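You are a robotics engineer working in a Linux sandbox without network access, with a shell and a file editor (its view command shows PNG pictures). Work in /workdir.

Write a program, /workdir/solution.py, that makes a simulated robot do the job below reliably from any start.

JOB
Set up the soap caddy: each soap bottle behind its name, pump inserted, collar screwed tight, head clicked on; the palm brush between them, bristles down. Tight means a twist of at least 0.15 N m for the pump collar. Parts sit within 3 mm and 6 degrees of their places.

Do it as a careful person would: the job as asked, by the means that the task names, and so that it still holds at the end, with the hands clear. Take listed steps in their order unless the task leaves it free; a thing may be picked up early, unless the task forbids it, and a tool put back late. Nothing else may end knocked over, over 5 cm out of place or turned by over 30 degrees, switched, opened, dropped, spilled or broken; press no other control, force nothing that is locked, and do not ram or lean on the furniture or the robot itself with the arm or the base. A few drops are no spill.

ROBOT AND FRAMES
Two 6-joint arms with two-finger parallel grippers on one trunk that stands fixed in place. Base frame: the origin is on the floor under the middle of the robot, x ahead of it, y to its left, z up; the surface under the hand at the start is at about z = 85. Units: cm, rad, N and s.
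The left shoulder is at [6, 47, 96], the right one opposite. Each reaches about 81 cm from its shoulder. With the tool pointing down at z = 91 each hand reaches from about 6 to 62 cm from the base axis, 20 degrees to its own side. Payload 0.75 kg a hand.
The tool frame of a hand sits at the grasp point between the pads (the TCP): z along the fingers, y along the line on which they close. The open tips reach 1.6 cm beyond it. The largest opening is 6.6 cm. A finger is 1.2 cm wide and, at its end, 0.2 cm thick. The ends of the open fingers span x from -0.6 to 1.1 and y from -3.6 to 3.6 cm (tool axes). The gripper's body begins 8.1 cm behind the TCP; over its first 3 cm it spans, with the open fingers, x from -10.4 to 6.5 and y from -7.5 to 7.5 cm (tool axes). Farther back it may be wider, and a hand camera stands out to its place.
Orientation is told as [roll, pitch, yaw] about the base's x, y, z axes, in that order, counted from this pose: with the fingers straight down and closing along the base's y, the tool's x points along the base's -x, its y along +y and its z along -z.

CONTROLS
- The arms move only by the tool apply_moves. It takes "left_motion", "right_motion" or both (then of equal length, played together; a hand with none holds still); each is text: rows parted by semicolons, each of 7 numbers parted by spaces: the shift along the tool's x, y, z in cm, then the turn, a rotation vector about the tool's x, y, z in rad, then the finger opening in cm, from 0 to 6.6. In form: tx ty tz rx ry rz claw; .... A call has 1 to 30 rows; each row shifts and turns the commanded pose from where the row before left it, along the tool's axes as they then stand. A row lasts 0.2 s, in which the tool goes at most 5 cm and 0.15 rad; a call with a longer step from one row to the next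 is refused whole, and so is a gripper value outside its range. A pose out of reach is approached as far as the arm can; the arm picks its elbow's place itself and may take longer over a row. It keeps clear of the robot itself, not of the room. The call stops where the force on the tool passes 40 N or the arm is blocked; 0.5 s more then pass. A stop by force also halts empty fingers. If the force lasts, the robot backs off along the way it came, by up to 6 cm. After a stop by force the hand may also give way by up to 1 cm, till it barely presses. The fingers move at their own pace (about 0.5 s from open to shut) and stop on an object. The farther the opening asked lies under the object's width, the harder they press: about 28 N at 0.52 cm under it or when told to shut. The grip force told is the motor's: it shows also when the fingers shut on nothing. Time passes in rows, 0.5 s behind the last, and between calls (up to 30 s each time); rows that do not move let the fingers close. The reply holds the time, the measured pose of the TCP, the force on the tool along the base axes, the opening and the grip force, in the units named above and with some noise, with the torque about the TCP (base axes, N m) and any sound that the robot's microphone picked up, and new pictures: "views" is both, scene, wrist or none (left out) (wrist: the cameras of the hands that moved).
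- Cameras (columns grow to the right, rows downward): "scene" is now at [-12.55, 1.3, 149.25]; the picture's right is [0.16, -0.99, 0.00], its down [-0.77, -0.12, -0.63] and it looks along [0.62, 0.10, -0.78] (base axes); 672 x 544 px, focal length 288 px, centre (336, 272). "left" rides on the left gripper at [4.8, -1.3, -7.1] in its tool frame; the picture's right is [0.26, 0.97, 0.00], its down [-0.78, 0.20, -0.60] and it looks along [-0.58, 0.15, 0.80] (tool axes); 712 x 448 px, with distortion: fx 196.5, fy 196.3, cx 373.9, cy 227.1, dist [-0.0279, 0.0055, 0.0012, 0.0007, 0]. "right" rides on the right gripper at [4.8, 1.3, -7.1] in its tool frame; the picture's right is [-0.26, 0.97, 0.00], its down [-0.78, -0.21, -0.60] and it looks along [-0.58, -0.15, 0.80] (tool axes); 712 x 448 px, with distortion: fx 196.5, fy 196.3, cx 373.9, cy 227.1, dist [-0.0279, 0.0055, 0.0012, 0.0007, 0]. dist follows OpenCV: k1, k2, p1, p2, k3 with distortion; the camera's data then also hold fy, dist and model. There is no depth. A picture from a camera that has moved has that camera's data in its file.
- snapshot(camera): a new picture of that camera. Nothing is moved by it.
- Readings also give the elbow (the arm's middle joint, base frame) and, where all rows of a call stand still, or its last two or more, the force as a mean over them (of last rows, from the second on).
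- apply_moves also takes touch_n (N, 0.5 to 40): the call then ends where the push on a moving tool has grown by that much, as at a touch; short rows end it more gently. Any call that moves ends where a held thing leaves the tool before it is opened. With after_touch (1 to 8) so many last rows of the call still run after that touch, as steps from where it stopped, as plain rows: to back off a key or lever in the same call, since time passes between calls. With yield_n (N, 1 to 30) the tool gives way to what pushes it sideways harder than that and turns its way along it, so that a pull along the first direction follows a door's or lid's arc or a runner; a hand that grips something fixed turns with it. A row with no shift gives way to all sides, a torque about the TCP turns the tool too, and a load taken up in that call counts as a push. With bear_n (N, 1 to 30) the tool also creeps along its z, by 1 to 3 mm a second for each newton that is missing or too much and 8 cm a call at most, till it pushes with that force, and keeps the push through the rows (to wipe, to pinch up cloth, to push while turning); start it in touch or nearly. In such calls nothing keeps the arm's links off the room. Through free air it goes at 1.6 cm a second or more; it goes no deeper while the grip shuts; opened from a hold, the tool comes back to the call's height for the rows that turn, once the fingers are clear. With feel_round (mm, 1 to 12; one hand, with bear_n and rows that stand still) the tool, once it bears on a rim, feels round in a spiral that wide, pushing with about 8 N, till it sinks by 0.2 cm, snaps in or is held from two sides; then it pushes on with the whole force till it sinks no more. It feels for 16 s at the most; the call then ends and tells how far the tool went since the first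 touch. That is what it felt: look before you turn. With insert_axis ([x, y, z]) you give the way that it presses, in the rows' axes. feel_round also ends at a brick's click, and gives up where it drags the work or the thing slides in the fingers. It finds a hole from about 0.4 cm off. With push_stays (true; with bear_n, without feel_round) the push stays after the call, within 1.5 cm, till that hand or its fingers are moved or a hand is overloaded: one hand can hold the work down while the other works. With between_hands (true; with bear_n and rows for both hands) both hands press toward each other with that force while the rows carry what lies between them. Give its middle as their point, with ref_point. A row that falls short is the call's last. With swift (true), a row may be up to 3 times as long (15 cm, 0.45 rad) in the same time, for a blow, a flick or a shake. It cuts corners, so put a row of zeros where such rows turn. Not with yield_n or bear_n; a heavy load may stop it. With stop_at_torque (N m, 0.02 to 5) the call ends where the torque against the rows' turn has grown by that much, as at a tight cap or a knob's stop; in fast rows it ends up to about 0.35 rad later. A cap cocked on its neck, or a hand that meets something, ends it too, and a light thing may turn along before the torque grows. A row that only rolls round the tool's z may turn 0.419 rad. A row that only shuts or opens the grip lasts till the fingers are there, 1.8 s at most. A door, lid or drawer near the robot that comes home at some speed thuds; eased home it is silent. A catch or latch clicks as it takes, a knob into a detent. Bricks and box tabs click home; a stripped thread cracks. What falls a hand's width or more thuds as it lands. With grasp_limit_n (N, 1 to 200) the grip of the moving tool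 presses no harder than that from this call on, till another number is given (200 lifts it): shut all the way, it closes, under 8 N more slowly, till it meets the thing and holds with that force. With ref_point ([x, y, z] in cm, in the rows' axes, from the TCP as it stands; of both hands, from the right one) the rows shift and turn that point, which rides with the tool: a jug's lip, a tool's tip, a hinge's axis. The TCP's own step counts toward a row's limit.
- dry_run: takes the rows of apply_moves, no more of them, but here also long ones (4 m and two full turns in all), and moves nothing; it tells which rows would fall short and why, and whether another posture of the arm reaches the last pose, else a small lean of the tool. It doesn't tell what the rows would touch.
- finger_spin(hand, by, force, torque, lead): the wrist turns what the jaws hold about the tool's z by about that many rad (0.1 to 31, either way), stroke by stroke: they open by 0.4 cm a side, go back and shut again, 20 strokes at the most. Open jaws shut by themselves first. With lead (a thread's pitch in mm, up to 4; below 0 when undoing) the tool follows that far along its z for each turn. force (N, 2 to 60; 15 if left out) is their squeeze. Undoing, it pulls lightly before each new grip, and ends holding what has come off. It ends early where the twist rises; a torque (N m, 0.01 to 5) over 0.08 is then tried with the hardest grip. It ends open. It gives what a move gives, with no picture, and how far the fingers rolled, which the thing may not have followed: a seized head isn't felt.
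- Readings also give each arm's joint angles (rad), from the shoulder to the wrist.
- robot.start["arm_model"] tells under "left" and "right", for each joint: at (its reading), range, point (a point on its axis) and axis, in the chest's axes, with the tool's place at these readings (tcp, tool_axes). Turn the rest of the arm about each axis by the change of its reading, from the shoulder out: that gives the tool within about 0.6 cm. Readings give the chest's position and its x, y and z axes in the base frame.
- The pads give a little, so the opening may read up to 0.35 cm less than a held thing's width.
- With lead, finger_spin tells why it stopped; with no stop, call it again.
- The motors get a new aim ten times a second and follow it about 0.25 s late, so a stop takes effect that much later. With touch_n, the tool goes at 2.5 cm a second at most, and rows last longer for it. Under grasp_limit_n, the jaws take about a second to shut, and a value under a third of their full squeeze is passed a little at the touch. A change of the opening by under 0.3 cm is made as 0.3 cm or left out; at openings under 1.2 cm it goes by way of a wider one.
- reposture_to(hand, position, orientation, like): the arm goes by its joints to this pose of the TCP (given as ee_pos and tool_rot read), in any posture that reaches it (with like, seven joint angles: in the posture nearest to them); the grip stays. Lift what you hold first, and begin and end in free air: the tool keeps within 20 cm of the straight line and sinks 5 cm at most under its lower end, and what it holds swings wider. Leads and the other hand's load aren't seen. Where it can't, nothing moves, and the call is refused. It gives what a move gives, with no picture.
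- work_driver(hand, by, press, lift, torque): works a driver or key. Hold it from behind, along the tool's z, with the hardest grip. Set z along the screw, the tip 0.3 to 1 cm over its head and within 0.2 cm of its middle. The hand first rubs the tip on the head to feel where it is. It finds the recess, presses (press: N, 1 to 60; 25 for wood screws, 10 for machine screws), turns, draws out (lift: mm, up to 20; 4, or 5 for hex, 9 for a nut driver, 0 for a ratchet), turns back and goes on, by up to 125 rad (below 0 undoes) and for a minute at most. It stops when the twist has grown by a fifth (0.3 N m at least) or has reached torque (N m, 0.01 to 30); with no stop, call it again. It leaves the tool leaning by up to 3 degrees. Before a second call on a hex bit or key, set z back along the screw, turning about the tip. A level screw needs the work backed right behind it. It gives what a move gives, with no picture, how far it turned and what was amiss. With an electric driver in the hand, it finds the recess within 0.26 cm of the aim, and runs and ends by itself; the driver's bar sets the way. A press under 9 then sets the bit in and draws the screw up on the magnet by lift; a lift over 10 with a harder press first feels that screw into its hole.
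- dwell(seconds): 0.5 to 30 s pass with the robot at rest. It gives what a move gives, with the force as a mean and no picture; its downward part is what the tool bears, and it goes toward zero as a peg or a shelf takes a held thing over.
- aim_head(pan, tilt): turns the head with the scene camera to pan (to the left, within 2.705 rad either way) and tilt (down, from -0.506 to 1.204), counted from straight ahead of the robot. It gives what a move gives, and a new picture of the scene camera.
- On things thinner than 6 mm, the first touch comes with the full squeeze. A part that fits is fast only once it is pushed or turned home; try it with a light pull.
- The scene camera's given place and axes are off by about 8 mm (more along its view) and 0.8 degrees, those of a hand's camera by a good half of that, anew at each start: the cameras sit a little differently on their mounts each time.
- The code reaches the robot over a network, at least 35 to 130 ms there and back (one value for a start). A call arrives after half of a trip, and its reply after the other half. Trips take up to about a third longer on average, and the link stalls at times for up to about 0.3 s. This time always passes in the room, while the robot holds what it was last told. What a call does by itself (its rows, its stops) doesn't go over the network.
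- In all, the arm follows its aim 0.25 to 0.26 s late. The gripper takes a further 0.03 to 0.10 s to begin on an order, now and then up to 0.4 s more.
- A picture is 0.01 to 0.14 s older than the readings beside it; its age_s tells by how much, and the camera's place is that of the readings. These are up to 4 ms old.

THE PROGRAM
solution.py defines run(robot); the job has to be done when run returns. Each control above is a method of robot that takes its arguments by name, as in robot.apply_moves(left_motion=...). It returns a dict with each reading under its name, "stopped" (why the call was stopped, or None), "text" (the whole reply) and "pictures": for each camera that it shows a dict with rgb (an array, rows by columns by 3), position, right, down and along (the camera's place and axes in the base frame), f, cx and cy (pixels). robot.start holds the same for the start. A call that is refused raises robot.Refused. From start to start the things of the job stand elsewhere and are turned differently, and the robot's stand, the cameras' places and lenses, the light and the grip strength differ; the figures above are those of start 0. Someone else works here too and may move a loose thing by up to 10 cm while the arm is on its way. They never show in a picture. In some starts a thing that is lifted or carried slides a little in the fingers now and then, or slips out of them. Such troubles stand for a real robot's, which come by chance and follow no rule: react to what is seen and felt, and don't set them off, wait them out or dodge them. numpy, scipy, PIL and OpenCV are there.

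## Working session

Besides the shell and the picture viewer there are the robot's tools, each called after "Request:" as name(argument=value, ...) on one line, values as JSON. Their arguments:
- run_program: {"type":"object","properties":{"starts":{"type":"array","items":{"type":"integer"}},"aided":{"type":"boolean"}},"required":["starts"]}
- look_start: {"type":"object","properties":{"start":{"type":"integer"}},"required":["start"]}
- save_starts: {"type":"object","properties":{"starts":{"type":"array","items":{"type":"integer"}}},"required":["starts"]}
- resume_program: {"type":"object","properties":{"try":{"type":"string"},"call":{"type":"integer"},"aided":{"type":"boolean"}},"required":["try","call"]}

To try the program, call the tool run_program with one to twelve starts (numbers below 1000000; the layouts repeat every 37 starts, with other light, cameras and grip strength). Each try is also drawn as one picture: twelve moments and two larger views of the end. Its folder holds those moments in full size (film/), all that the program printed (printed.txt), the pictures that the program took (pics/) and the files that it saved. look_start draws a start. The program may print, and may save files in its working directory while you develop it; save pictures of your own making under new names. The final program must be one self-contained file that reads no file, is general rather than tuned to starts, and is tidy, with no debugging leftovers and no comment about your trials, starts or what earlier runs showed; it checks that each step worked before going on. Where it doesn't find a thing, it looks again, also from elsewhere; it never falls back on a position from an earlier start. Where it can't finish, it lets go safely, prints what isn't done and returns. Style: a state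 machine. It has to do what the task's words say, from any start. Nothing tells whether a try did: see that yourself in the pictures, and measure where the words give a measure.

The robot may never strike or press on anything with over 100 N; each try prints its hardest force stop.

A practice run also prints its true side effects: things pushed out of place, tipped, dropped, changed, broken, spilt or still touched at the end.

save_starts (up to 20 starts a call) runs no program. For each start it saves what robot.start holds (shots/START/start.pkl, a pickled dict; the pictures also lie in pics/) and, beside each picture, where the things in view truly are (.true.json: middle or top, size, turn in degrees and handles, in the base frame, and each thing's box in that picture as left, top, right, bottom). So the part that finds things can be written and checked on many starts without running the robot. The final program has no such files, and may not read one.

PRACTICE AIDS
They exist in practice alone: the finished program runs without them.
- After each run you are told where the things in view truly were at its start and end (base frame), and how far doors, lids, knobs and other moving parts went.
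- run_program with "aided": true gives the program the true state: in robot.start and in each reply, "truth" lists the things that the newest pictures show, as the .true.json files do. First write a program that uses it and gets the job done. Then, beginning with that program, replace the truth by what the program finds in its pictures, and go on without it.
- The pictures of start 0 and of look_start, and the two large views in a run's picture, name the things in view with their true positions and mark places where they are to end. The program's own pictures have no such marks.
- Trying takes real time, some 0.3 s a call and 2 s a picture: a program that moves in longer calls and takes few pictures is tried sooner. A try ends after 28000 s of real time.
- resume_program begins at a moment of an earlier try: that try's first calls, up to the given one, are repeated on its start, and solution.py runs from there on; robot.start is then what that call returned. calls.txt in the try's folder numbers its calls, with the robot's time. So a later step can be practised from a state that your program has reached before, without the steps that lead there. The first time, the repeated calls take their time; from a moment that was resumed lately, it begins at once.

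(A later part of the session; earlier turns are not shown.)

View /workdir/dev/seq.png

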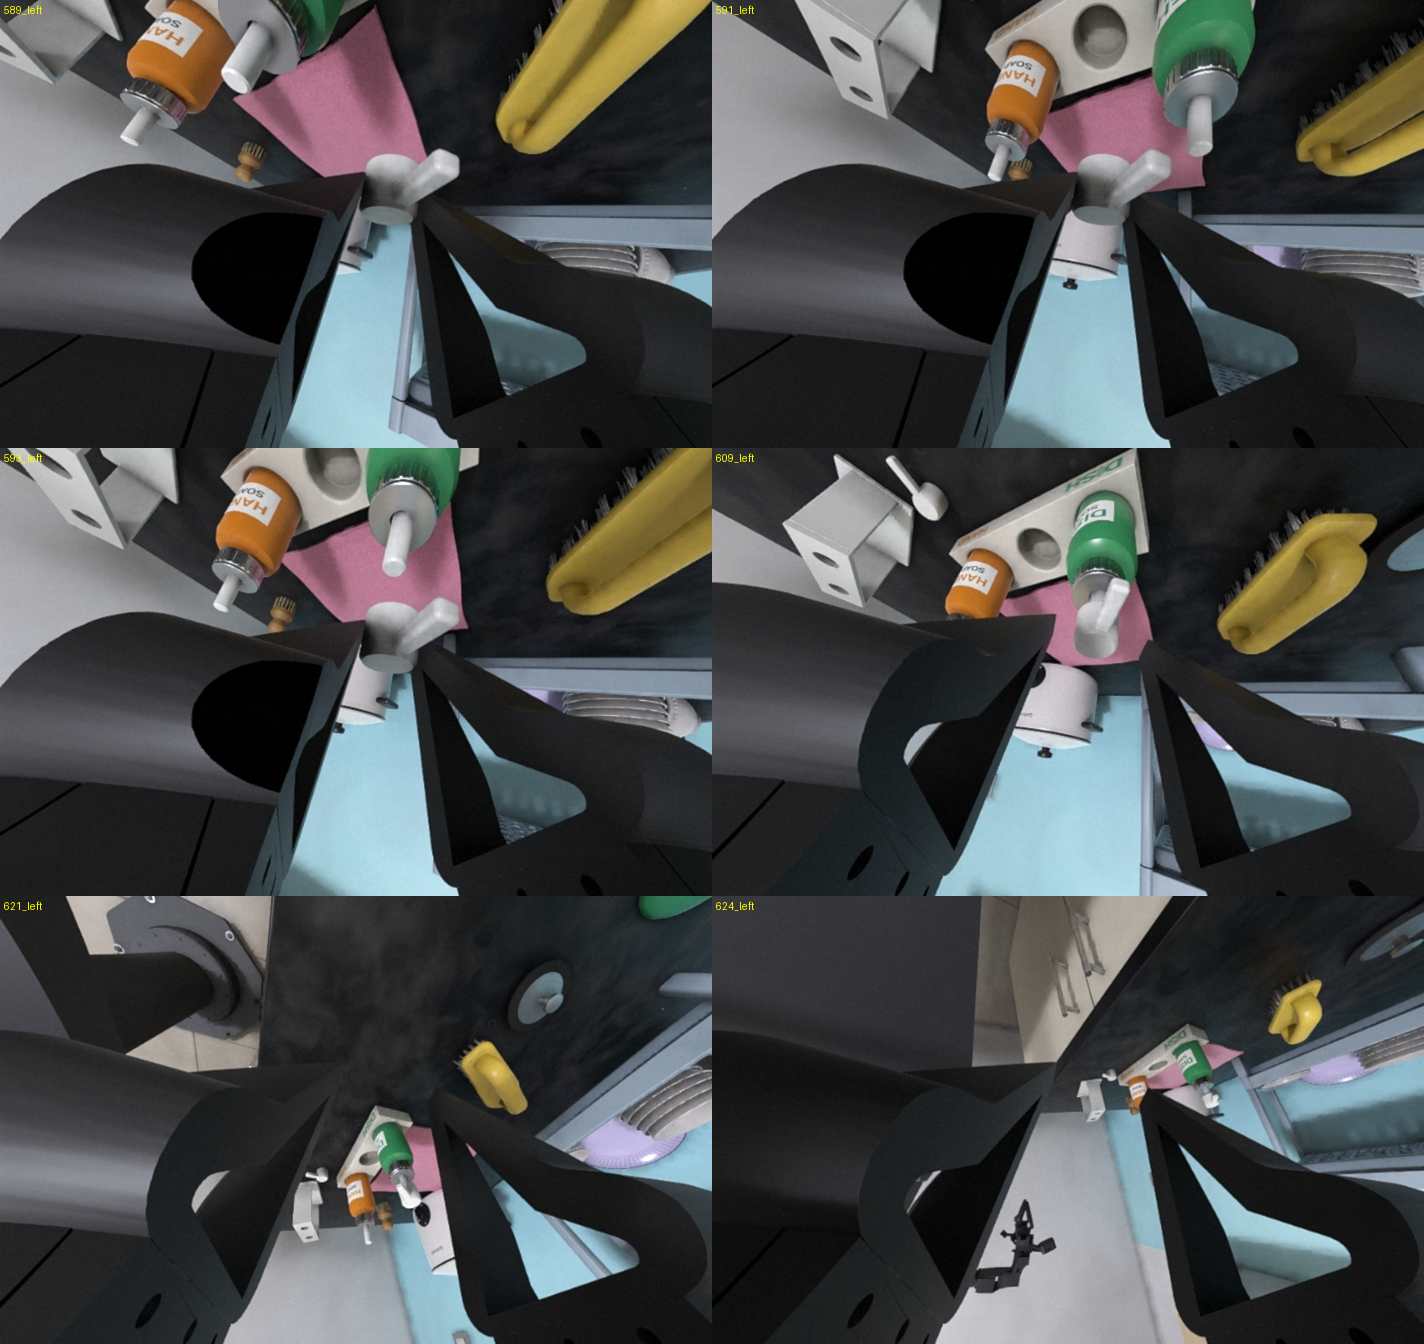

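```bash
cd /workdir; ls src; wc -l src/*; cat src/e*.py
```

```text
a_geometry.py
b_arm.py
c_things.py
d_calib.py
e_plan.py
f_scene.py
g_job.py
   199 src/a_geometry.py
   253 src/b_arm.py
   377 src/c_things.py
   108 src/d_calib.py
   355 src/e_plan.py
   248 src/f_scene.py
   744 src/g_job.py
  2284 total


# ---------------------------------------------------------------- planning

HAND_BOXES = np.array([[(-0.5, 0, -8.5), (3.5, 7.5, 1.2)], [(4.75, 0, -8.2), (1.75, 2.5, 1.3)],
                       [(-6.7, 0, -11.6), (3.7, 2.2, 1.9)], [(0, 0, -15), (3, 3, 5.3)]])
NEAR_LIMIT, FAR_LIMIT = 32.0, 69.0
BACK_OFF = 8.0
# How far up, and how far back toward the shoulder, a route may begin or end.
DETOURS = ((5, 0), (10, 0), (6, 7), (16, 0), (13, 10), (22, 14))
SPINS = np.radians(np.arange(-180, 180, 10))
LEANS = (0.0, 0.25, 0.45, 0.65, 0.85, 1.05, 1.25, 1.45, 1.65)
FALLEN_LEANS = [way * lean for lean in np.arange(0.25, 2.7, 0.2) for way in (1, -1)]


class Grip(NamedTuple):
    """Where and how the fingers take a part."""
    height: float   # of the gripped point on the part's axis
    pad: tuple      # where that point lies in the tool's axes
    width: float    # the opening read while the part is held
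    opening: float  # the opening with which the fingers come and go
    lean: float     # the best angle between the tool and the part's axis; None to pinch the part's end faces

    def hold(self, lean):
        axes = leaning(0, lean) if self.lean else about(0, np.sign(lean) * np.pi / 2)
        return Hold(self, self.height * UP - axes @ self.pad, axes)

    def leans(self, fallen):
        """The leans that are worth trying, each with its cost."""
        if not self.lean:
            return [(0.0, 1), (0.0, -1)]
        return [(1.5 * abs(abs(lean) - self.lean), lean) for lean in (FALLEN_LEANS if fallen else LEANS)]


class Hold(NamedTuple):
    """The pose of the TCP, and the direction of the held thing's top, in the axes of that thing or of its spot."""
    grip: Grip
    point: np.ndarray
    axes: np.ndarray
    top: np.ndarray = UP

    def spun(self, angles):
        return Hold(self.grip, *(about_z(angles) @ part for part in self[1:]))

    def tipped(self, angle):
        """The axes of the held thing when it is tipped about the line on which the fingers close."""
        return turn(-angle * np.sign(self.axes[2, 0]) * self.axes[:, 1])

    def laid(self, axes, shape):
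        """The hold as seen from a spot on which the thing rests with these axes."""
        origin = np.r_[axes[:2, 2] * shape.height / 2, (shape.skin @ axes[2]).min()]
        return Hold(self.grip, axes @ self.point - origin, axes @ self.axes, axes[:, 2])

    def tool_on(self, thing):
        return thing.at(self.point), thing.axes @ self.axes

    def thing_at(self, point, axes):
        return point - axes @ self.axes.T @ self.point, axes @ self.axes.T


BOTTLE_GRIP = Grip(7.2, (0.35, 0, 0.2), 5.0, OPEN, 0.55)
COLLAR_GRIP = Grip(1.25, (0.3, 0, 0.8), 3.3, 5.0, 0.35)
FALLEN_BOTTLE_GRIPS = [Grip(height, (0.35, 0, 0.4), 5.0, OPEN, 1.05) for height in (7.0, 4.5, 2.0)] + [
    Grip(10.8, (0.3, 0, 0.6), 2.5, 4.2, 1.05)]
# The first grip of a part is the one with which it can be seated.
GRIPS = {
    "dish bottle": [BOTTLE_GRIP],
    "hand bottle": [BOTTLE_GRIP],
    "insert": [Grip(10.9, (0.3, 0, 0.7), 0.8, 3.2, 0.5)],
    "collar": [COLLAR_GRIP],
    "head": [Grip(1.4, (0.3, 0, 0.7), 2.3, 4.2, 0.35)],
    "brush": [Grip(6.1, (0.3, 0, 0.5), 3.1, 5.0, 0.8)],
    "fallen dish bottle": FALLEN_BOTTLE_GRIPS,
    "fallen hand bottle": FALLEN_BOTTLE_GRIPS,
    "fallen insert": [Grip(10.6, (0.3, 0, 0.9), 0.9, 2.6, 0.85), Grip(7.0, (0.3, 0, 0.9), 1.3, 2.8, 1.55),
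                      Grip(3.5, (0.3, 0, 1.2), 0.6, 2.2, 1.55)],
    "fallen collar": [Grip(0.9, (0.3, 0, 0.9), 3.3, 4.8, 0.85), Grip(0.9, (0.3, 0, 1.2), 1.7, 3.2, None)],
    # A fallen head is turned over between the tip of its spout and its back.
    "fallen head": [Grip(1.55, (0.3, 1.2, 0.9), 4.6, 6.2, 0.85), Grip(1.55, (0.3, -1.2, 0.9), 4.6, 6.2, 0.85),
                    Grip(1.1, (0.3, 0, 0.9), 2.1, 3.6, None)],
    "fallen brush": [Grip(6.1, (0.3, 0, 0.6), 3.1, 4.8, 1.05), Grip(2.8, (0.3, 0, 0.5), 4.3, 6.0, 1.25)],
}
# How far a part sinks once it has begun to enter its seat.
DEPTH = {"dish bottle": 2.2, "hand bottle": 2.2, "insert": 8.5, "collar": 4.2, "head": 1.3, "brush": 2.2}


class Approach(NamedTuple):
    """A way to a thing: the arm, its hold before the spin about the thing's axis, and the way back."""
    cost: float
    arm: Arm
    hold: Hold
    spin: float
    away: np.ndarray

    def spun_hold(self):
        return self.hold.spun(self.spin)

    def tool_on(self, thing, back=0.0):
        point, axes = self.spun_hold().tool_on(thing)
        return point + back * self.away, axes


def finger_points(opening):
    sections = [section for near, far, count in zip(FINGER, FINGER[1:], (4, 2, 1, 1, 2))
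                for section in np.linspace(near, far, count, endpoint=False)]
    corners = np.array([finger_corners(section, opening, side) for section in sections for side in (-1, 1)])
    return np.concatenate([corners, (corners[:, :2] + corners[:, 2:]) / 2], 1).reshape(-1, 3)


def arm_cloud(arm, joints, opening, load=NOTHING):
    """Points on the hand, its load and the forearm, and the room that each of them needs."""
    fingers, body = finger_points(opening), np.vstack([box_points(middle, half, 3.0) for middle, half in HAND_BOXES])
    point, axes, pivots, _ = arm.true_chain(joints)
    hand = point[..., None, :] + np.vstack([fingers, body, load]) @ inverse(axes)
    forearm = np.linspace(pivots[..., 3, :], pivots[..., 2, :], 8, axis=-2)
    needs = np.repeat([0.15, 0.7, 0.3, 4.5], [len(fingers), len(body), len(load), 8])
    return np.concatenate([hand, forearm], -2), needs


def clearance(arm, joints, opening, obstacles, load=NOTHING, partner=None):
    """Spare room, up to 2 cm, between an arm and the counter, the obstacles and the other arm."""
    cloud, needs = arm_cloud(arm, joints, opening, load)
    distances = np.minimum(cloud[..., 2] - COUNTER + 0.6 * (needs < 0.2), needs + 2)
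    for thing in obstacles:
        distances = np.minimum(distances, thing.distance(cloud, needs + 2))
    other, other_needs = partner or arm_cloud(arm.partner, arm.partner.joints, arm.partner.gap)
    near = ((cloud > other.min(0) - 12) & (cloud < other.max(0) + 12)).all(-1)
    gaps, nearest = cKDTree(other).query(cloud[near])
    distances[near] = np.minimum(distances[near], gaps - 1.8 * other_needs[nearest] - 0.2)
    return (distances - needs).min(-1)


def crowding(room):
    return np.where(room > 0, 3 * ramp(room, 1.2, 0) ** 2, np.inf)


def path_strain(arm, paths):
    """The worst strain along each path; infinite where the wrist would have to flip."""
    smooth = (np.abs(np.diff(paths, axis=-2)).max((-1, -2)) < 0.9) & (np.ptp(np.sign(paths[..., 4]), axis=-1) == 0)
    return np.where(smooth, arm.strain(paths).max(-1), np.inf)


def in_view(arm, joints, points):
    """Which of the points the hand's camera would see past the fingers and their load."""
    position, axes = arm.camera_pose(joints)
    local = (points - position[..., None, :]) @ axes
    return (sample(arm.lens.free, arm.lens.pixels(local)) > 0.99) & (local[..., 2] > 3)


def plan_approach(arm, thing, hold, obstacles, rise, picking):
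    """The best way for a hand to come to a thing, or leave it, while the thing can rise straight up."""
    (points, axes), grip = hold.spun(SPINS).tool_on(thing), hold.grip
    best = Approach(np.inf, arm, hold, 0.0, UP)
    for aways in (-axes[..., 2], np.tile(UP, (len(SPINS), 1))):
        shifts = np.stack([back * BACK_OFF * aways + up * rise * UP
                           for back, up in ((1, 0), (0.4, 0), (0, 0), (0, 0.5), (0, 1))], 1)
        paths = arm.solve(points[:, None] + shifts, np.repeat(axes[:, None], 5, 1))
        costs = path_strain(arm, paths) + 0.6 * np.abs(paths[:, 2, 3]) + 0.3 * (paths[:, 2, 5] / np.pi) ** 2
        # What is laid down is easier to take again with its top toward the robot.
        costs += 5 * ramp(hold.spun(SPINS).top[:, 0], 0.0, 0.8)
        if picking:
            position, camera = arm.camera_pose(paths[:, :2])
            sight = np.einsum("nki,nkij->nkj", thing.on_axis(grip.height) - position, camera)
            costs += 3 * ramp((sight[..., 1] / sight[..., 2]).min(1), -0.7, -1.0)
            shut = finger_points(grip.width + 1.2) @ inverse(axes) + points[:, None]
            costs += 3 * ramp(thing.distance(shut, 1.0).min(1), 0.2, -0.2)
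        if picking and thing.kind == "head" and grip.lean:
            spout = axes[..., 1] @ thing.axes[:, 0]
            costs += crowding(30 * (-spout * np.sign(grip.pad[1]) - 0.96) if grip.pad[1] else 2 * (0.7 - np.abs(spout)))
        hopeful = np.flatnonzero(costs < min(best.cost, 50))
        if len(hopeful):
            room = clearance(arm, paths[hopeful], grip.opening, obstacles).min(1)
            if picking:
                room = np.minimum(room, 3 * clearance(arm, paths[hopeful, :3], grip.opening, thing.family()).min(1))
            costs = costs[hopeful] + crowding(room)
            if costs.min() < best.cost:
                k = hopeful[np.argmin(costs)]
                best = Approach(float(costs.min()), arm, hold, SPINS[k], aways[k])
    return best


def plan_picks(arms, part, grips, obstacles, rise):
    """For each hand and hold, the hold's cost and a function that works out the best approach to the part."""
    holds = [(cost, grip.hold(lean)) for grip in grips for cost, lean in grip.leans(part.fallen)]
    return [(cost, cache(partial(plan_approach, arm, part, hold, obstacles, rise, True)))
            for cost, hold in sorted(holds, key=first_item) for arm in arms]


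def plan_transfer(picks, goal, obstacles, rise, lay=lambda hold: hold):
    """The best of the picks that also lets the same hand put the part at the goal, laid there in a given way."""
    best = Approach(np.inf, None, None, 0.0, UP)
    for cost, pick in picks:
        if cost < best.cost:
            cost += pick().cost
        if cost < best.cost:
            cost += plan_approach(pick().arm, goal, lay(pick().spun_hold()), obstacles, rise, False).cost
        if cost < best.cost:
            best = pick()._replace(cost=cost)
    return best


def plan_route(arm, goal, obstacles, load=NOTHING):
    """A joint path to the goal, by way of raised postures where the straight one is crowded."""
    def detours(joints):
        point, axes = arm.pose(joints)
        inward = unit((arm.shoulder - point) * [1, 1, 0])
        shifts = np.array([up * UP + back * inward for up, back in DETOURS])
        if len(load):
            shifts[:, 0] = np.maximum(shifts[:, 0], min(0, NEAR_LIMIT - point[0]))
        postures = arm.postures(point + shifts, np.tile(axes, (len(shifts), 1, 1)), joints)
        return [joints] + [posture for posture in postures if np.isfinite(arm.strain(posture))]

    routes = [np.array([arm.joints, *stops, goal]) for stops in product(detours(arm.joints), detours(goal))]
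    routes.sort(key=lambda route: np.linalg.norm(np.diff(arm.pose(route)[0], axis=0), axis=1).sum())
    best, best_room = None, -np.inf
    for route in routes:
        path = np.vstack([arm.sweep(a, b) for a, b in zip(route, route[1:]) if np.any(a != b)] or [goal])
        steps = np.vstack([arm.joints, path])
        steps = np.insert(steps, range(1, len(steps)), (steps[1:] + steps[:-1]) / 2, axis=0)
        points, room = arm.pose(steps)[0], clearance(arm, steps, max(arm.gap, arm.opening), obstacles, load)
        room = np.minimum(room, max(FAR_LIMIT, points[0, 0], points[-1, 0]) + 2 - points[:, 0])
        needed = np.min([room[end] + 0.25 * np.linalg.norm(points - points[end], axis=1) for end in (0, -1)], 0)
        spare = np.maximum(room - np.minimum(needed, 1.9), 0.5 * room - 1.2).min()
        if spare > best_room:
            best, best_room = path, spare
        if spare > -0.2:
            break
    if best_room < -1.2 or clearance(arm, goal, arm.opening, obstacles, load) < -0.6:
        arm.mishaps.append(goal)
        raise Setback("there is no clear route")
    return best


def plan_views_near(arm, point, axes, tilts, marks, obstacles, load):
    """Two postures near a pose, tilted by one of the tilts, from which the camera best fixes the place of the marks."""
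    ahead = unit(cross(axes[:, 1], UP))
    frame = np.array([ahead, cross(UP, ahead), UP])
    tilts = np.add(tilts, max(0.0, np.arctan2(axes[:, 2] @ ahead, -axes[2, 2]) - 1.2))
    grid = np.array(list(product((3, 0, -4, -8, -13), (-7, -3.5, 0, 3.5, 7), (0, 3, 7, 11), tilts)))
    tilted = Rotation.from_rotvec(grid[:, 3:] * frame[1]).as_matrix() @ axes
    postures = arm.postures(point + grid[:, :3] @ frame, tilted)
    shares = in_view(arm, postures, marks).mean(-1)
    usable = (arm.strain(postures) < 4) & (shares > 0.3)
    if len(load):
        usable &= arm.pose(postures)[0][:, 0] > min(NEAR_LIMIT, point[0] - 1)
    usable[usable] = clearance(arm, postures[usable], arm.gap, obstacles, load) > 0.8
    if not usable.any():
        raise Setback("the seat cannot be seen from nearby")
    postures, shares, offsets = postures[usable], shares[usable], np.linalg.norm(grid[usable] * [1, 1, 1, 15], axis=1)
    sights = marks.mean(0) - arm.camera_pose(postures)[0]
    knowledge = across(sights) * (shares ** 2 / np.maximum((sights ** 2).sum(1), 100))[:, None, None]
    doubt = np.linalg.inv(knowledge[:, None] + knowledge + np.diag([1e-5, 1e-5, 4e-4]))
    burdens = 0.025 * offsets + 0.06 * arm.strain(postures)
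    costs = np.sqrt(doubt[..., 0, 0] + doubt[..., 1, 1]) * (1 + burdens[:, None] + burdens)
    pair = sorted(set(np.unravel_index(np.argmin(costs), costs.shape)), key=lambda k: -offsets[k])
    return postures[pair]


def lookouts(arm, marks, obstacles, floor, seed=0):
    """Random postures above a floor from which the camera sees most of the marks, and how much of them."""
    random, count = np.random.default_rng(seed), 6000
    points = marks.mean(0) * [1, 1, 0] + random.uniform([-24, -18, floor], [16, 18, floor + 9], (count, 3))
    axes = leaning(arm.heading_to(points) + random.uniform(-0.8, 0.8, count), random.uniform(0, 1.1, count),
                   random.choice([0, 1, 2], count) * random.uniform(-1.6, 1.6, count))
    postures = arm.postures(points, axes)
    postures = postures[(arm.strain(postures) < 1.0) & (points[:, 0] > 20) & (np.abs(postures[:, 3]) < 1.3)]
    shares = in_view(arm, postures, marks).mean(-1)
    ample = np.flatnonzero(shares > 0.8 * shares.max(initial=0))[:400]
    postures, shares = postures[ample], shares[ample]
    cloud, needs = arm_cloud(arm, postures, OPEN)
    safe = (cloud[..., 2] - needs > floor - 3).all(1) & (cloud[..., 0] < FAR_LIMIT + 2).all(1) & (shares > 0)
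    safe &= clearance(arm, postures, OPEN, obstacles) > 1.9
    return postures[safe], shares[safe]


def spread_out(arm, postures, spot, count):
    """Of the postures, the one that looks most steeply at a spot, and others that see it from far apart."""
    sights = unit(arm.camera_pose(postures)[0] - spot)
    chosen = [np.argmax(sights[:, 2])]
    while len(chosen) < count:
        chosen.append(np.argmin((sights @ sights[chosen].T).max(1) + (sights[:, 2] < 0.7)))
    return postures[np.unique(chosen)]


def lookout_behind(arm, marks, outward, obstacles):
    """A posture from which the camera sees marks on a face that is turned away from the robot, or None."""
    random, count = np.random.default_rng(0), 4000
    sights = np.outer(random.uniform(5, 15, count), outward) + random.uniform([0, -9, 14], [0, 9, 22], (count, 3))
    cameras = marks.mean(0) + sights
    axes = leaning(arm.heading_to(cameras) + random.uniform(-0.7, 0.7, count), random.uniform(0, 1.1, count),
                   random.uniform(-3.0, 3.0, count))
    postures = arm.postures(cameras - axes @ arm.mount()[0], axes)
    merit = in_view(arm, postures, marks).mean(-1) * (unit(sights) @ outward) * (arm.strain(postures) < 2)
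    for k in np.argsort(-merit)[:300]:
        cloud, needs = arm_cloud(arm, postures[k], OPEN)
        low, far = (cloud[:, 2] - needs).min() < COUNTER + 11, cloud[:, 0].max() > FAR_LIMIT + 1
        if merit[k] > 0.15 and not low and not far and clearance(arm, postures[k], OPEN, obstacles) > 1.9:
            return postures[k]
    return None


class Twist(NamedTuple):
    """How one hand holds a bottle while the other turns its collar, from a first spin to a last."""
    cost: float
    brace: Approach
    turner: Approach
    last_spin: float


def plan_strokes(arm, collar, obstacles, partner):
    """The best approach for turning a collar clockwise beside the other hand, and the spin at which a stroke ends."""
    room_at = partial(clearance, arm, opening=COLLAR_GRIP.opening, obstacles=obstacles, partner=partner)
    best = Approach(np.inf, arm, None, 0.0, UP), 0.0
    spins = arm.heading_to(collar.foot) + np.radians(np.arange(100, -101, -5))
    for lean in (0.0, 0.3, 0.55, 0.8, 1.0, 1.2):
        hold = COLLAR_GRIP.hold(lean)
        points, axes = hold.spun(spins).tool_on(collar)
        postures = arm.postures(points, axes)
        costs = arm.strain(postures) + np.where(np.abs(postures[:, 3]) < 1.45, 0, np.inf)
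        hopeful = costs < 3.5
        costs[hopeful], costs[~hopeful] = costs[hopeful] + crowding(room_at(postures[hopeful])), np.inf
        jumps = np.abs(np.diff(postures, axis=0)).max(1) > 0.3
        for first in np.flatnonzero(np.isfinite(costs)):
            spans = range(first + 6, min(first + 33, len(spins)))
            cost, last = min(((costs[first:k + 1].max() + 45 / (k - first) + 0.5 * lean, k)
                              for k in spans if not jumps[first:k].any()), default=(np.inf, 0))
            if cost < best[0].cost:
                away = -axes[first, :, 2]
                stops = points[first] + np.outer([0, 3, 6], away)
                path = arm.solve(stops, np.tile(axes[first], (3, 1, 1)), postures[first])
                if np.isfinite(path_strain(arm, path)) and room_at(path).min() > 0:
                    best = Approach(cost, arm, hold, spins[first], away), spins[last]
    return best


def plan_twist(arms, bottle, collar, obstacles):
    """The best way for one hand to hold a bottle from the side while the other screws its collar on."""
    best, upright = Twist(np.inf, None, None, 0.0), Thing(bottle.kind, bottle.foot)
    bare = [thing for thing in obstacles if thing.kind != "collar" or thing not in bottle.family()]
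    for arm, lean in product(arms, (1.1, 1.25, 1.4)):
        hold, options = BOTTLE_GRIP.hold(lean), []
        spins = arm.heading_to(bottle.foot) + np.radians(np.arange(-70, 71, 14))
        for spin, point, axes in zip(spins, *hold.spun(spins).tool_on(upright)):
            path = arm.solve(point - np.outer([7, 3.5, 0], axes[:, 2]), np.tile(axes, (3, 1, 1)))
            cost = 0.6 * float(path_strain(arm, path))
            if cost < best.cost:
                cost += float(crowding(clearance(arm, path, OPEN, [t for t in obstacles if t is not bottle]).min()))
                options.append((Approach(cost, arm, hold, spin, -axes[:, 2]), path[-1]))
        for brace, posture in sorted(options, key=lambda option: option[0].cost)[:4]:
            if brace.cost + 1.4 < best.cost:
                partner = arm_cloud(arm, posture, BOTTLE_GRIP.width)
                turner, last_spin = plan_strokes(arm.partner, collar, bare, partner)
                if brace.cost + turner.cost < best.cost:
                    best = Twist(brace.cost + turner.cost, brace, turner, last_spin)
    return best
```

```bash
cd /workdir; cp solution.py dev/final_v1.py; sed -n 95,253p src/b_arm.py
```

```text
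        twist = continued(bearing, seed[3], np.pi)
        pitch = np.arccos(np.clip(wrist[..., 2, 2], -1, 1)) * np.cos(twist - bearing)
        roll = self.sense * np.arctan2(wrist[..., 2, 1], -wrist[..., 2, 0]) + twist - bearing
        roll = continued(roll, seed[5], 2 * np.pi)
        return np.stack([waist, shoulder, elbow, twist, pitch, roll], -1) - self.errors[:6]

    def postures(self, points, axes, seed=np.zeros(6)):
        """Joints for poses that do not follow one another."""
        return self.solve(points[..., None, :], axes[..., None, :, :], seed)[..., 0, :]

    def strain(self, joints):
        """How awkward postures are: zero at ease, more where motions have failed, infinite where unworkable."""
        room = np.minimum(joints - self.limits[:, 0], self.limits[:, 1] - joints).min(-1)
        elbow, pitch = joints[..., 2], np.abs(joints[..., 4] + self.errors[4] / 2) - abs(self.errors[4] / 2)
        awkward = ramp(room, 0.4, 0.1) + 3 * ramp(elbow, 1.0, 0.4) ** 2 + 2 * ramp(pitch, 0.5, 0.15) ** 2
        for mishap in self.mishaps:
            awkward = awkward + 1.5 * ramp(np.linalg.norm(joints - mishap, axis=-1), 0.8, 0.2)
        return np.where((room > 0.06) & (elbow > 0.46) & (pitch > 0.2), awkward, np.inf)

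    def heading_to(self, point):
        return np.arctan2(point[..., 1] - self.shoulder[1], point[..., 0] - self.shoulder[0])

    def line(self, point, axes, seed=None, step=1.0):
        """Joint path along a straight line to a pose."""
        seed = self.joints if seed is None else seed
        at, at_axes = self.pose(seed)
        rotation = turn_vector(axes @ at_axes.T)
        count = int(max(1, np.ceil(norm(point - at) / step), np.ceil(norm(rotation) / 0.1)))
        shares = np.arange(1, count + 1)[:, None] / count
        turned = Rotation.from_rotvec(shares * rotation).as_matrix() @ at_axes
        path = self.solve(at + shares * (point - at), turned, seed)
        if norm(self.pose(path[-1])[0] - point) > 0.5 or np.abs(np.diff(np.vstack([seed, path]), axis=0)).max() > 0.7:
            raise Setback("the arm cannot follow a straight line here")
        return path

    def sweep(self, start, goal):
        """Joint path that turns all joints evenly to the goal. Through a straight wrist, only its pitch changes."""
        stops, path = [start, goal], []
        if start[4] * goal[4] < 0:
            straight = start + (goal - start) * start[4] / (start[4] - goal[4])
            stops[1:1] = [straight + 0.22 * np.sign(end[4]) * np.eye(6)[4] for end in stops]
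        for first, last in zip(stops, stops[1:]):
            points, axes = self.pose(np.linspace(first, last, 7))
            size = max(np.linalg.norm(np.diff(points, axis=0), axis=1).max() / 3.5,
                       np.linalg.norm(turn_vector(axes[1:] @ inverse(axes[:-1])), axis=1).max() / 0.11)
            count = int(max(1, np.ceil(6 * size), np.ceil(np.abs(last - first).max() / 0.15)))
            path.append(np.linspace(first, last, count + 1)[1:])
        return np.vstack(path)

    # Readings

    def read(self, reply):
        self.reply, name = reply, self.name
        self.gap = reply[name + "_finger_gap"]
        self.force = np.array(reply.get(name + "_mean force", reply[name + "_wrist_force"]))
        self.torque = np.array(reply[name + "_ft_torque"])
        self.joints = np.array(reply[name + "_joint angles"])[MOVING_JOINTS]
        if self.joints[2] > 0.7:
            wrist = reply[name + "_ee_pos"] - self.hand * self.chain(self.joints)[1][:, 2]
            self.joints[:3] = (self.joints[:3] + self.reach(wrist)) / 2

    def note(self, reply):
        """Take in the reply to a motion; it is a setback if that was cut short."""
        self.read(reply)
        self.partner.read(reply)
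        self.heard += str(reply.get("heard", ""))
        if reply["stopped"] or "out of reach" in reply["text"]:
            if "left the tool" not in reply["text"]:
                self.mishaps.append(self.goal)
            self.forget_command()
            raise Setback(reply["stopped"]) if reply["stopped"] else Shortfall(f"the {self.name} hand fell short")
        return reply

    def call(self, rows, **options):
        return self.note(self.robot.apply_moves(**{self.name + "_motion": ";".join(rows)}, **options))

    def view_in(self, reply):
        """The hand camera's view in a reply, with the hand's own fingers struck from it."""
        view = View(reply["pictures"][self.name], self.whites[:10])
        self.whites.append(view.white)
        view.arm, view.joints = self, self.joints
        view.position, view.axes = self.camera_pose(self.joints)
        point, axes = self.pose()
        for side, (near, far) in product((-1, 1), zip(FINGER, FINGER[1:])):
            corners = np.vstack([finger_corners(section, self.gap, side) for section in np.linspace(near, far, 6)])
            view.free[view.cover(point + corners @ axes.T, 4)] = 0
        self.lens = view
        return view

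    def look(self):
        return self.view_in(self.call([f"0 0 0 0 0 0 {self.opening:.2f}"], views="wrist"))

    # Motion. The command is the goal, plus the lag that the joints' friction takes up, plus a load.

    def send(self, rows):
        for first in range(0, len(rows), 30):
            self.call(rows[first:first + 30])

    def forget_command(self):
        self.goal, self.lag, self.load, self.run = self.joints, np.zeros(6), np.zeros(6), np.zeros(6)

    def rows(self, aims):
        """Rows that take the command through these joint angles."""
        points, axes = self.chain(np.array(aims))[:2]
        rows = []
        for shift, frame, rotation in zip(np.diff(points, axis=0), axes, turn_vector(inverse(axes[:-1]) @ axes[1:])):
            count = int(max(1, np.ceil(norm(shift) / 4.8), np.ceil(norm(rotation) / 0.145)))
            for k in range(count):
                values = *(shift @ frame @ turn(rotation * k / count) / count), *rotation / count, self.opening
                rows.append(" ".join(f"{value:.5f}" for value in values))
        return rows

    def anchor(self):
        """Count on from where the arm has got to, so that its sag is made up for."""
        slack = np.clip(self.goal + self.lag - self.joints, -JOINT_PLAY, JOINT_PLAY)
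        self.goal, self.lag = self.joints, np.where(np.abs(self.run) > 0.03, self.lag, slack)

    def follow(self, path, rest=0, touching=False, push=0.0):
        """Run along a joint path, bearing down with a push in newtons."""
        if not touching:
            self.anchor()
        aims = [self.goal + self.lag + self.load]
        for joints in path:
            step = np.where(np.abs(joints - self.goal) > 0.0008, joints - self.goal, 0.0)
            self.lag = np.where(step != 0, np.sign(step) * JOINT_PLAY, self.lag)
            self.goal, self.run = self.goal + step, np.where(step * self.run < 0, 0.0, self.run) + step
            point, _, pivots, hinges = self.true_chain(self.goal)
            self.load = -push * cross(hinges, point - pivots)[:, 2] / 100 / JOINT_STIFFNESS
            aims.append(self.goal + self.lag + self.load)
        self.send(self.rows(aims + aims[-1:] * rest))

    def travel(self, path):
        """Run along a long joint path. A straight wrist is crossed from rest, by the pitch joint alone."""
        path = path[np.r_[np.abs(path[:-1, 4]) > 0.2, True]]
        for stretch in np.split(path, np.flatnonzero(path[1:, 4] * path[:-1, 4] < 0) + 1):
            if stretch[0, 4] * self.joints[4] < 0.02:
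                self.follow(np.linspace(self.joints, np.r_[self.joints[:4], stretch[0, 4], self.joints[5]], 5)[1:])
            self.follow(stretch)
        (point, axes), (goal, goal_axes) = self.pose(), self.pose(path[-1])
        if norm(point - goal) > 2.5 or angle_between(axes, goal_axes) > 0.2:
            raise Shortfall(f"the {self.name} hand has not arrived")

    def relax(self):
        """Take the command back to where the arm is, so that it presses on nothing."""
        aims = np.linspace(self.goal + self.lag + self.load, self.joints, 3)
        self.forget_command()
        self.send(self.rows(aims))

    def settle(self, point, axes, level=0.1, height=0.2, tries=5):
        """Creep up on a pose till the readings agree with it."""
        for _ in range(tries):
            at, at_axes = self.pose()
            if norm((at - point)[:2]) < level and abs((at - point)[2]) < height and angle_between(axes, at_axes) < 0.02:
                break
            self.follow(self.line(point, axes), rest=1)

    def grip(self, opening):
        self.opening = opening
        self.send([f"0 0 0 0 0 0 {opening:.2f}"] * 3)
```

```bash
cd /workdir; sed -n 1,248p src/f_scene.py
```

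```text
# ---------------------------------------------------------------- what is on the counter

STOCK = {"caddy": 1, "stand": 1, "dish bottle": 1, "hand bottle": 1, "brush": 1, "collar": 2, "head": 2, "insert": 2,
         "scrubber": 1}
WORK_MIDDLE, WORK_EXTENT = np.array([51.5, 8.0, COUNTER]), (24.5, 53.0)
UPRIGHT_YAWS = {"caddy": range(40, 141, 5), "stand": range(0, 180, 10), "head": range(0, 360, 20),
                "scrubber": range(0, 180, 10)}
LEAST_SCORE = {"caddy": 0.52, "stand": 0.45, "dish bottle": 0.45, "hand bottle": 0.35, "brush": 0.35,
               "collar": 0.6, "head": 0.62, "insert": 0.55, "scrubber": 0.4}
# The ways in which a part comes to rest when it falls: how far it is tipped, and how it is rolled about its axis.
RESTING = {"dish bottle": [(0, 0), (90, 0)], "hand bottle": [(0, 0), (90, 0)], "brush": [(0, 0), (95, 0), (180, 0)],
           "insert": [(84, 0), (105, 0), (66, 0), (180, 0)], "collar": [(0, 0), (90, 0), (180, 0)],
           "head": [(0, 0), (90, 77), (90, -77), (180, 0)]}
STAND_HOLES = [(-2.8, 0, 0.9), (2.8, 0, 0.9)]
HOLE_SPACING = 7.5
# Where an insert may lodge: the holes, the level and the point of its axis that meet there, and how far it is tipped.
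LODGING = {"stand": ((-2.8, 2.8), 9.4, 5.7, (0.2, 0.32, 0.44, 0.56, 0.68)),
           "caddy": ((-HOLE_SPACING, 0, HOLE_SPACING), 2.3, 9.7, (1.94, 2.08))}
# How far a thing may shift along, and turn about, three axes when it is fitted to pictures.
ANYHOW = (0.6, 0.6, 0.3, 0.06, 0.06, 0.15)
ON_COUNTER = (0.8, 0.8, 0.08, 0, 0, 0.15)
IN_SEAT = (0.25, 0.25, 0.08, 0.004, 0.004, 0)
JUST_SEATED = (0.15, 0.15, 0.2, 0.02, 0.02, 0.05)
IN_FINGERS = (0.1, 0.03, 0.25, 0.02, 0.1, 0.04)
SWUNG = (0.25, 0.25, 0.25, 0.05, 0.1, 0.05)
GOOD_SHARE = 0.42


def upright_poses(kind, spot):
    return [Thing(kind, spot, about_z(np.radians(yaw))) for yaw in UPRIGHT_YAWS.get(kind, [0])]


def resting_poses(kind, spot):
    """For each way of resting, the poses in which a fallen thing may lie over a spot."""
    for tip, roll in np.radians(RESTING[kind]):
        yaws = np.radians(range(0, 360, 12)) if np.sin(tip) > 0.1 or kind == "head" else [0.0]
        poses = [Thing(kind, spot, about_z(yaw) @ about_y(tip) @ about_z(roll), True) for yaw in yaws]
        yield [pose.moved(spot - np.r_[pose.middle()[:2], pose.lowest()]) for pose in poses]


def lodged_poses(ledge):
    """The poses in which an insert may lodge in a free hole: askew in its stand, or top first in the caddy."""
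    holes, level, pivot, tips = LODGING[ledge.kind]
    inserts = [Thing("insert", ledge.at([x, 0, level - pivot]), fallen=True) for x in holes
               if all(abs(part.seat[0] - x) > 1.5 for part in ledge.carries)]
    return [insert.moved(rotation=about_z(yaw) @ about_y(tip), pivot=pivot)
            for insert, yaw, tip in product(inserts, np.radians(range(0, 360, 10)), tips)]


class Place(NamedTuple):
    """Where a part's foot goes: a point of the thing that takes it, or a spot on the counter, with its axes there."""
    base: Thing
    point: np.ndarray
    attitude: np.ndarray = np.eye(3)

    def foot(self):
        return self.base.at(self.point) if self.base else self.point


class Scene:
    """The things that rest on the counter, what they carry, the thing in a hand, and parts that have to be sought."""

    def __init__(self):
        self.loose, self.held, self.missing = [], None, []

    def things(self, without=None):
        left_out = without.family() if without else []
        return [thing for root in self.loose for thing in root.family() if thing not in left_out]

    def all_of(self, kind):
        roots = self.loose + self.missing + ([self.held] if self.held else [])
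        return [thing for root in roots for thing in root.family() if thing.kind == kind]

    def one(self, kind):
        return next(iter(self.all_of(kind)), None)

    def lineage(self, thing):
        """The things that carry a thing, from the counter up, and the thing itself."""
        return [carrier for carrier in self.things() if thing in carrier.family()]

    def remove(self, thing):
        carriers = self.lineage(thing)
        (carriers[-2].carries if len(carriers) > 1 else self.loose).remove(thing)

    def lose(self, part):
        """Note that a part has to be sought, starting from where it was last."""
        if part is self.held:
            self.held = None
        else:
            self.remove(part)
        self.missing.append(part)
        part.set_aside, part.unseen = False, 0

    def regain(self, part, pose, seats):
        """Note where a missing part is. It has fallen unless it stands in one of the seats or on the counter."""
        part.place(pose.foot, pose.axes)
        self.missing.remove(part)
        for seat in seats:
            if norm(part.foot - seat.foot()) < 1.0 and part.tilt() < 0.2:
                return seat.base.take(part, seat.point)
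        part.fallen = bool(part.tilt() > 0.2 or part.foot[2] > COUNTER + 1)
        if not part.fallen:
            part.straighten(part.foot)
        self.loose.append(part)

    def others(self, thing):
        return [other for other in self.things() if other is not thing]

    def match(self, thing, view, radius):
        """Search round a thing's place. Returns the best score, the pose there, and how much of it should show."""
        wide = radius > 5
        free = uncovered(view, self.things(thing) if wide else self.others(thing))
        expected = (sample(free, view.project(thing.outline(view)[0])) > 0.5).mean()
        if thing.kind == "head":
            turns = np.radians(range(-180, 180, 20))
        elif len(thing.shape.boxes) or thing.tilt() > 0.5:
            turns = np.radians(range(-48, 49, 6) if wide else range(-12, 13, 4))
        else:
            turns = [0.0]
        found = search(view, free, [thing.moved(rotation=about_z(angle)) for angle in turns], (radius, radius))
        return (*(found[0] if found else (0.0, thing)), expected)

    def discover(self, kind, view):
        """Add the unknown things of a kind that stand upright in a view. Inserts come with their stand."""
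        missing = STOCK[kind] - len(self.all_of(kind))
        if missing <= 0 or kind == "insert":
            return
        found = search(view, uncovered(view, self.things()), upright_poses(kind, WORK_MIDDLE), WORK_EXTENT)
        found = [thing for score, thing in found if score > LEAST_SCORE[kind] and self.plausible(thing)]
        self.loose += found[:missing]
        if found and kind == "stand":
            for hole in STAND_HOLES[:STOCK["insert"] - len(self.all_of("insert"))]:
                found[0].take(Thing("insert", hole), hole)

    def plausible(self, thing):
        """Whether a pose lies in the work area and cuts into no other thing."""
        within = (np.abs(thing.middle() - WORK_MIDDLE)[:2] < np.add(WORK_EXTENT, 1)).all()
        return within and all(other.distance(thing.surface(), 0.0).min() > -0.9 for other in self.things(thing))

    def take_stock(self, view):
        """Bring the known things up to date from a wide view, and add those that are missing."""
        for thing in sorted(self.loose, key=lambda thing: list(STOCK).index(thing.kind)):
            score, _, expected = self.match(thing, view, 1.6)
            if not thing.fallen and expected > 0.3 and score < 0.75 * expected * LEAST_SCORE[thing.kind]:
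                score, pose, _ = self.match(thing, view, 12.0)
                if score > LEAST_SCORE[thing.kind] * (0.7 if thing.carries else 1.0):
                    thing.place(pose.foot, pose.axes)
                elif expected > 0.8 and not thing.carries and thing.kind != "caddy":
                    self.loose.remove(thing)
        for kind in STOCK:
            self.discover(kind, view)

    def guesses(self, kind, view, spot, extent, ledge=None):
        """Scored poses in which a part may have come to rest round a spot, on the counter or on top of a ledge."""
        free, spot = uncovered(view, self.others(ledge)), np.r_[spot[:2], COUNTER]
        if ledge:
            top = ledge.at(ledge.shape.skin[ledge.shape.skin[:, 2] > ledge.shape.height - 0.1])
            free *= view.cover(np.vstack([top + shift for shift in circle(2.0, 3.0, np.arange(6.0))] + [top]), 2)
            spot[2] = top[0, 2]
        return [found for trials in resting_poses(kind, spot) for found in search(view, free, trials, extent)[:3]]

    def identify(self, part, views, spot, extent, seats):
        """Of a missing part's poses round a spot or in the seats: how well the best one is borne out, and that pose."""
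        others = self.things()

        def likeliest(trials, count, spread):
            trials = sorted(trials, key=lambda trial: -support(trial, views, others))
            return [fit(trial, views, others, spread)[1] for trial in trials[:count]]

        ledges = [thing for thing in self.loose if thing.kind in LODGING
                  and norm((thing.foot - spot)[:2]) < thing.shape.radius + extent]
        poses = [pose for view, ledge in product(views, [None] + ledges)
                 for _, pose in self.guesses(part.kind, view, spot, (extent, extent), ledge)]
        lying = likeliest(poses, 12, ANYHOW)
        lying += likeliest([pose.moved(rotation=turn(np.pi * pose.axes[:, 0])) for pose in lying[:4]], 4, ANYHOW)
        lodged = [pose for ledge in ledges if part.kind == "insert" for pose in lodged_poses(ledge)]
        seated = [pose for seat in seats for pose in upright_poses(part.kind, seat.foot())]
        # The more poses of a sort there are, the likelier it is that one of them fits by chance.
        odds = [(-0.1 * (pose.lowest() > COUNTER + 2), pose) for pose in lying if self.plausible(pose)]
        odds += [(0.0, pose) for pose in likeliest(lodged, 3, ANYHOW)]
        odds += [(0.1, pose) for pose in likeliest(seated, 6, IN_SEAT)]
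        return max(((bonus + support(pose, views, others) + 0.03 * pose.axes[:, 2] @ part.axes[:, 2], pose)
                    for bonus, pose in odds), key=first_item, default=(0.0, part))

    def refine(self, thing, view):
        """Mend a thing's place a little by one more close view."""
        share, pose = fit(thing, [view], self.others(thing), (0.08, 0.08, 0.02, 0, 0, 0.002), reaches=(5, 3, 2, 2))
        if share > GOOD_SHARE:
            thing.place(pose.foot, pose.axes)

    def best_fit(self, thing, views, spread):
        """Fit a thing to the edges that lie close to its outline, and to those that lie farther off."""
        fits = [fit(thing, views, self.others(thing), spread, reaches=narrowing(first)) for first in (6, 18)]
        return max(fits, key=first_item)

    def locate(self, thing, views):
        """Fit a thing, and those that carry it, to close views. Returns whether it is there."""
        root, *carried = self.lineage(thing)
        share, pose = self.best_fit(root, views, ON_COUNTER)
        retries = (2.5, views, 0.7), (2.5, views[-1:], GOOD_SHARE), (12.0, views[-1:], GOOD_SHARE)
        for radius, recent, enough in retries:
            if share < enough:
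                score, start, expected = self.match(root, views[-1], radius)
                if score > 0.2 and (expected > 0.3 or root is thing):
                    other_share, other_pose = fit(start, recent, self.things(root), ON_COUNTER, reaches=narrowing(9))
                    if other_share > max(share + 0.08, GOOD_SHARE if radius < 5 else 0.6):
                        share, pose = other_share, other_pose
        for member, inner in zip([root] + carried, carried + [None]):
            if share > GOOD_SHARE * 0.8:
                member.place(pose.foot, pose.axes)
            if inner:
                share, pose = self.best_fit(inner, views, IN_SEAT)
        thing.unseen = 0 if share > GOOD_SHARE * 0.8 else thing.unseen + 1
        return not thing.unseen

    def free_spots(self, view, room, near):
        """Spots on the counter with bare room around them: first those that are roomy and near a point, well apart."""
        spots = np.array(list(product(np.arange(33, 56, 1.5), np.arange(-42, 41, 1.5), [COUNTER])))
        disc = np.vstack([circle(0, radius, np.linspace(0, 6.2, 20)) for radius in np.linspace(0.8, room, 4)])
        rooms = cKDTree(np.vstack([thing.surface()[:, :2] for thing in self.things()])).query(spots[:, :2])[0]
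        dark = sample(view.colour, view.project(spots[:, None] + disc)).max((1, 2)) < 105
        bare = dark & view.sees(spots) & (rooms > room)
        costs, chosen = np.linalg.norm(spots[:, :2] - near, axis=1) - 4 * np.minimum(rooms, 10), []
        for spot in spots[bare][np.argsort(costs[bare])]:
            if all(norm(spot - other) > 4 for other in chosen):
                chosen.append(spot)
        return chosen


NAMES_READ = 0.12


def name_evidence(view, caddy, others):
    """Above zero if the green name shows at the caddy's +x end or the orange one at its -x end, below if swapped."""
    eye, evidence = caddy.local(view.position), 0.0
    face, ratio = np.sign(eye[1]) * 3.5, np.log((view.colour[..., 0] + 4) / (view.colour[..., 1] + 4))
    free = uncovered(view, [other for other in others if norm(other.middle() - view.position) < norm(eye) + 5])
    panel = np.array(list(product(np.arange(4.0, 10.6, 0.1), [face], np.linspace(1.0, 2.0, 5))))
    for end in (1, -1):
        patch = view.project(caddy.at(panel * [end, 1, 1]))
        lettered, seen = np.abs(panel[:, 0] - HOLE_SPACING) < 2.1, sample(free, patch) > 0.99
        facing = unit(eye - [end * HOLE_SPACING, face, 1.5])[1] * np.sign(face)
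        if facing > 0.25 and seen[lettered].mean() > 0.6 and seen[~lettered].mean() > 0.3:
            tinge = sample(ratio, patch)[seen & lettered].mean() - np.median(sample(ratio, patch)[seen & ~lettered])
            evidence -= end * np.sign(tinge) * np.clip(abs(tinge) - 0.03, 0, 0.15)
    return evidence
```

```bash
cd /workdir; cat > solution.py <<'E'
def run(robot):
    s = robot.start
    print({k: s.get(k) for k in ('left_ee_pos', 'left_tool_rot', 'left_wrist_force', 'left_mean force', 'left_finger_gap', 'heard')})
    for t in robot.snapshot(camera='scene')['truth']:
        if t['name'] in ('dish soap bottle', 'soap caddy') or (t['name'].startswith('pump') and t['centre'][1] > 4):
            print(t['name'], t['centre'], t.get('tilt'), t.get('foot_top_z'))
E
```

```text
(no output)
```

Request:
resume_program(try="040_start1013", call=553, aided=true)

```text
start 1013: the program ran to its end; ended at 933 s after 1 calls; force stops 0; side effects: sc head0 is still touched; sc head0 does not stay where it was left; sc dish does not stay where it was left; picture: runs/041_start1013/film.png
truly, at the start (base frame, cm): soap caddy middle [57.7, 0.6, 86.5], turned -92.0 degrees; dish soap bottle middle [52.2, 33.7, 90.8], turned -64.0 degrees; pump insert middle [47.9, -15.9, 91.9], turned -69.0 degrees; hand soap bottle middle [54.5, 19.7, 90.8], turned -105.0 degrees; pump insert middle [49.9, -21.2, 91.9], turned -69.0 degrees; palm brush middle [73.5, -25.3, 88.7], turned 178.0 degrees; pump collar middle [40.6, 8.8, 85.9], turned -96.0 degrees; pump head middle [46.2, -1.8, 86.1], turned -178.0 degrees; pump collar middle [46.1, 12.5, 85.9], turned -165.0 degrees; pump head middle [48.9, -8.3, 86.1], turned -102.0 degrees; pump stand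 middle [48.9, -18.5, 89.7], turned -69.0 degrees; scrubbing brush middle [70.7, 23.1, 89.2], turned -20.0 degrees
truly, at the end (base frame, cm): soap caddy middle [57.6, 0.5, 86.5], turned -91.0 degrees; dish soap bottle middle [57.6, 8.1, 91.6], turned -74.0 degrees; pump insert middle [57.6, 8.2, 95.0], turned -48.0 degrees; hand soap bottle middle [57.5, -7.0, 91.6], turned -113.0 degrees; pump insert middle [57.5, -7.0, 94.9], turned -85.0 degrees; palm brush middle [73.5, -25.3, 88.7], turned 178.0 degrees; pump collar middle [57.5, -7.0, 97.1], turned -152.0 degrees; pump collar middle [57.5, 8.2, 97.1], turned 102.0 degrees; pump head middle [48.9, -8.3, 86.1], turned -102.0 degrees; scrubbing brush middle [70.7, 23.1, 89.2], turned -20.0 degrees; dish cloth middle [76.2, -3.2, 85.3], its own corners [[62.5, 9.0, 85.5], [63.8, -15.9, 85.3], [88.8, -15.0, 85.5], [87.7, 10.0, 85.4]], 100% lying open; pump stand middle [48.9, -18.4, 89.7], turned -69.0 degrees; sink stopper middle [69.0, 35.0, 86.9], turned -90.0 degrees; rice cooker heat dial middle [83.3, -21.0, 90.2], turned to 210.0 degrees (shut 210.0, open 0.0); beaded rice bowl middle [99.2, 13.5, 92.8], turned -90.0 degrees
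truly, parts that move: rice cooker heat dial turns from 210 (shut) to 0 (open) degrees: 210 at the start, 210 to 210 on the way, 210 at the end; left store cupboard door turns from 0 (shut) to 108 (open) degrees: 0 at the start, 0 to 0 on the way, 0 at the end; right store cupboard door turns from 0 (shut) to 108 (open) degrees: 0 at the start, 0 to 0 on the way, 0 at the end
{'left_ee_pos': [57.51, 8.21, 103.42], 'left_tool_rot': [-0.04, -0.679, -0.619], 'left_wrist_force': [-1.1, 1.1, 7.0], 'left_mean force': [-0.32, -0.21, 7.8], 'left_finger_gap': 2.3, 'heard': None}
soap caddy [57.6, 0.5, 86.5] 0 [85.0, 88.0]
dish soap bottle [57.6, 8.1, 91.6] 1 [85.8, 97.5]
pump insert [57.6, 8.2, 95.0] 1 [88.9, 101.1]
pump collar [57.5, 8.2, 97.1] 1 [96.2, 98.1]
```

Request:
resume_program(try="040_start1013", call=557, aided=true)

```text
start 1013: the program ran to its end; ended at 939 s after 1 calls; force stops 0; side effects: sc head0 is still touched; picture: runs/042_start1013/film.png
truly, at the start (base frame, cm): soap caddy middle [57.7, 0.6, 86.5], turned -92.0 degrees; dish soap bottle middle [52.2, 33.7, 90.8], turned -64.0 degrees; pump insert middle [47.9, -15.9, 91.9], turned -69.0 degrees; hand soap bottle middle [54.5, 19.7, 90.8], turned -105.0 degrees; pump insert middle [49.9, -21.2, 91.9], turned -69.0 degrees; palm brush middle [73.5, -25.3, 88.7], turned 178.0 degrees; pump collar middle [40.6, 8.8, 85.9], turned -96.0 degrees; pump head middle [46.2, -1.8, 86.1], turned -178.0 degrees; pump collar middle [46.1, 12.5, 85.9], turned -165.0 degrees; pump head middle [48.9, -8.3, 86.1], turned -102.0 degrees; pump stand middle [48.9, -18.5, 89.7], turned -69.0 degrees; scrubbing brush middle [70.7, 23.1, 89.2], turned -20.0 degrees
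truly, at the end (base frame, cm): soap caddy middle [57.6, 0.5, 86.5], turned -91.0 degrees; dish soap bottle middle [57.2, 8.6, 91.9], turned -72.0 degrees; pump insert middle [56.8, 9.1, 95.2], turned -46.0 degrees; hand soap bottle middle [57.5, -7.0, 91.6], turned -113.0 degrees; pump insert middle [57.5, -7.0, 94.9], turned -85.0 degrees; palm brush middle [73.5, -25.3, 88.7], turned 178.0 degrees; pump collar middle [57.5, -7.0, 97.1], turned -152.0 degrees; pump head middle [55.2, 10.6, 100.8], turned -128.0 degrees; pump collar middle [56.5, 9.3, 97.3], turned 104.0 degrees; pump head middle [48.9, -8.3, 86.1], turned -102.0 degrees; scrubbing brush middle [70.7, 23.1, 89.2], turned -20.0 degrees; dish cloth middle [76.2, -3.2, 85.3], its own corners [[62.5, 9.0, 85.5], [63.8, -15.9, 85.3], [88.8, -15.0, 85.5], [87.7, 10.0, 85.4]], 100% lying open; pump stand middle [48.9, -18.4, 89.7], turned -69.0 degrees; sink stopper middle [69.0, 35.0, 86.9], turned -90.0 degrees; rice cooker heat dial middle [83.3, -21.0, 90.2], turned to 210.0 degrees (shut 210.0, open 0.0); beaded rice bowl middle [99.2, 13.5, 92.8], turned -90.0 degrees
truly, parts that move: rice cooker heat dial turns from 210 (shut) to 0 (open) degrees: 210 at the start, 210 to 210 on the way, 210 at the end
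{'left_ee_pos': [55.98, 9.76, 101.28], 'left_tool_rot': [-0.021, -0.562, -0.623], 'left_wrist_force': [2.7, -2.1, 21.7], 'left_mean force': [2.8, -2.83, 21.93], 'left_finger_gap': 2.24, 'heard': 'snap'}
soap caddy [57.6, 0.5, 86.5] 0 [85.0, 88.0]
dish soap bottle [57.2, 8.6, 91.9] 10 [85.6, 98.2]
pump insert [56.9, 9.1, 95.2] 10 [89.0, 101.4]
pump head [55.2, 10.6, 100.8] 8 [99.4, 102.3]
pump collar [56.5, 9.3, 97.3] 10 [96.0, 98.6]
```

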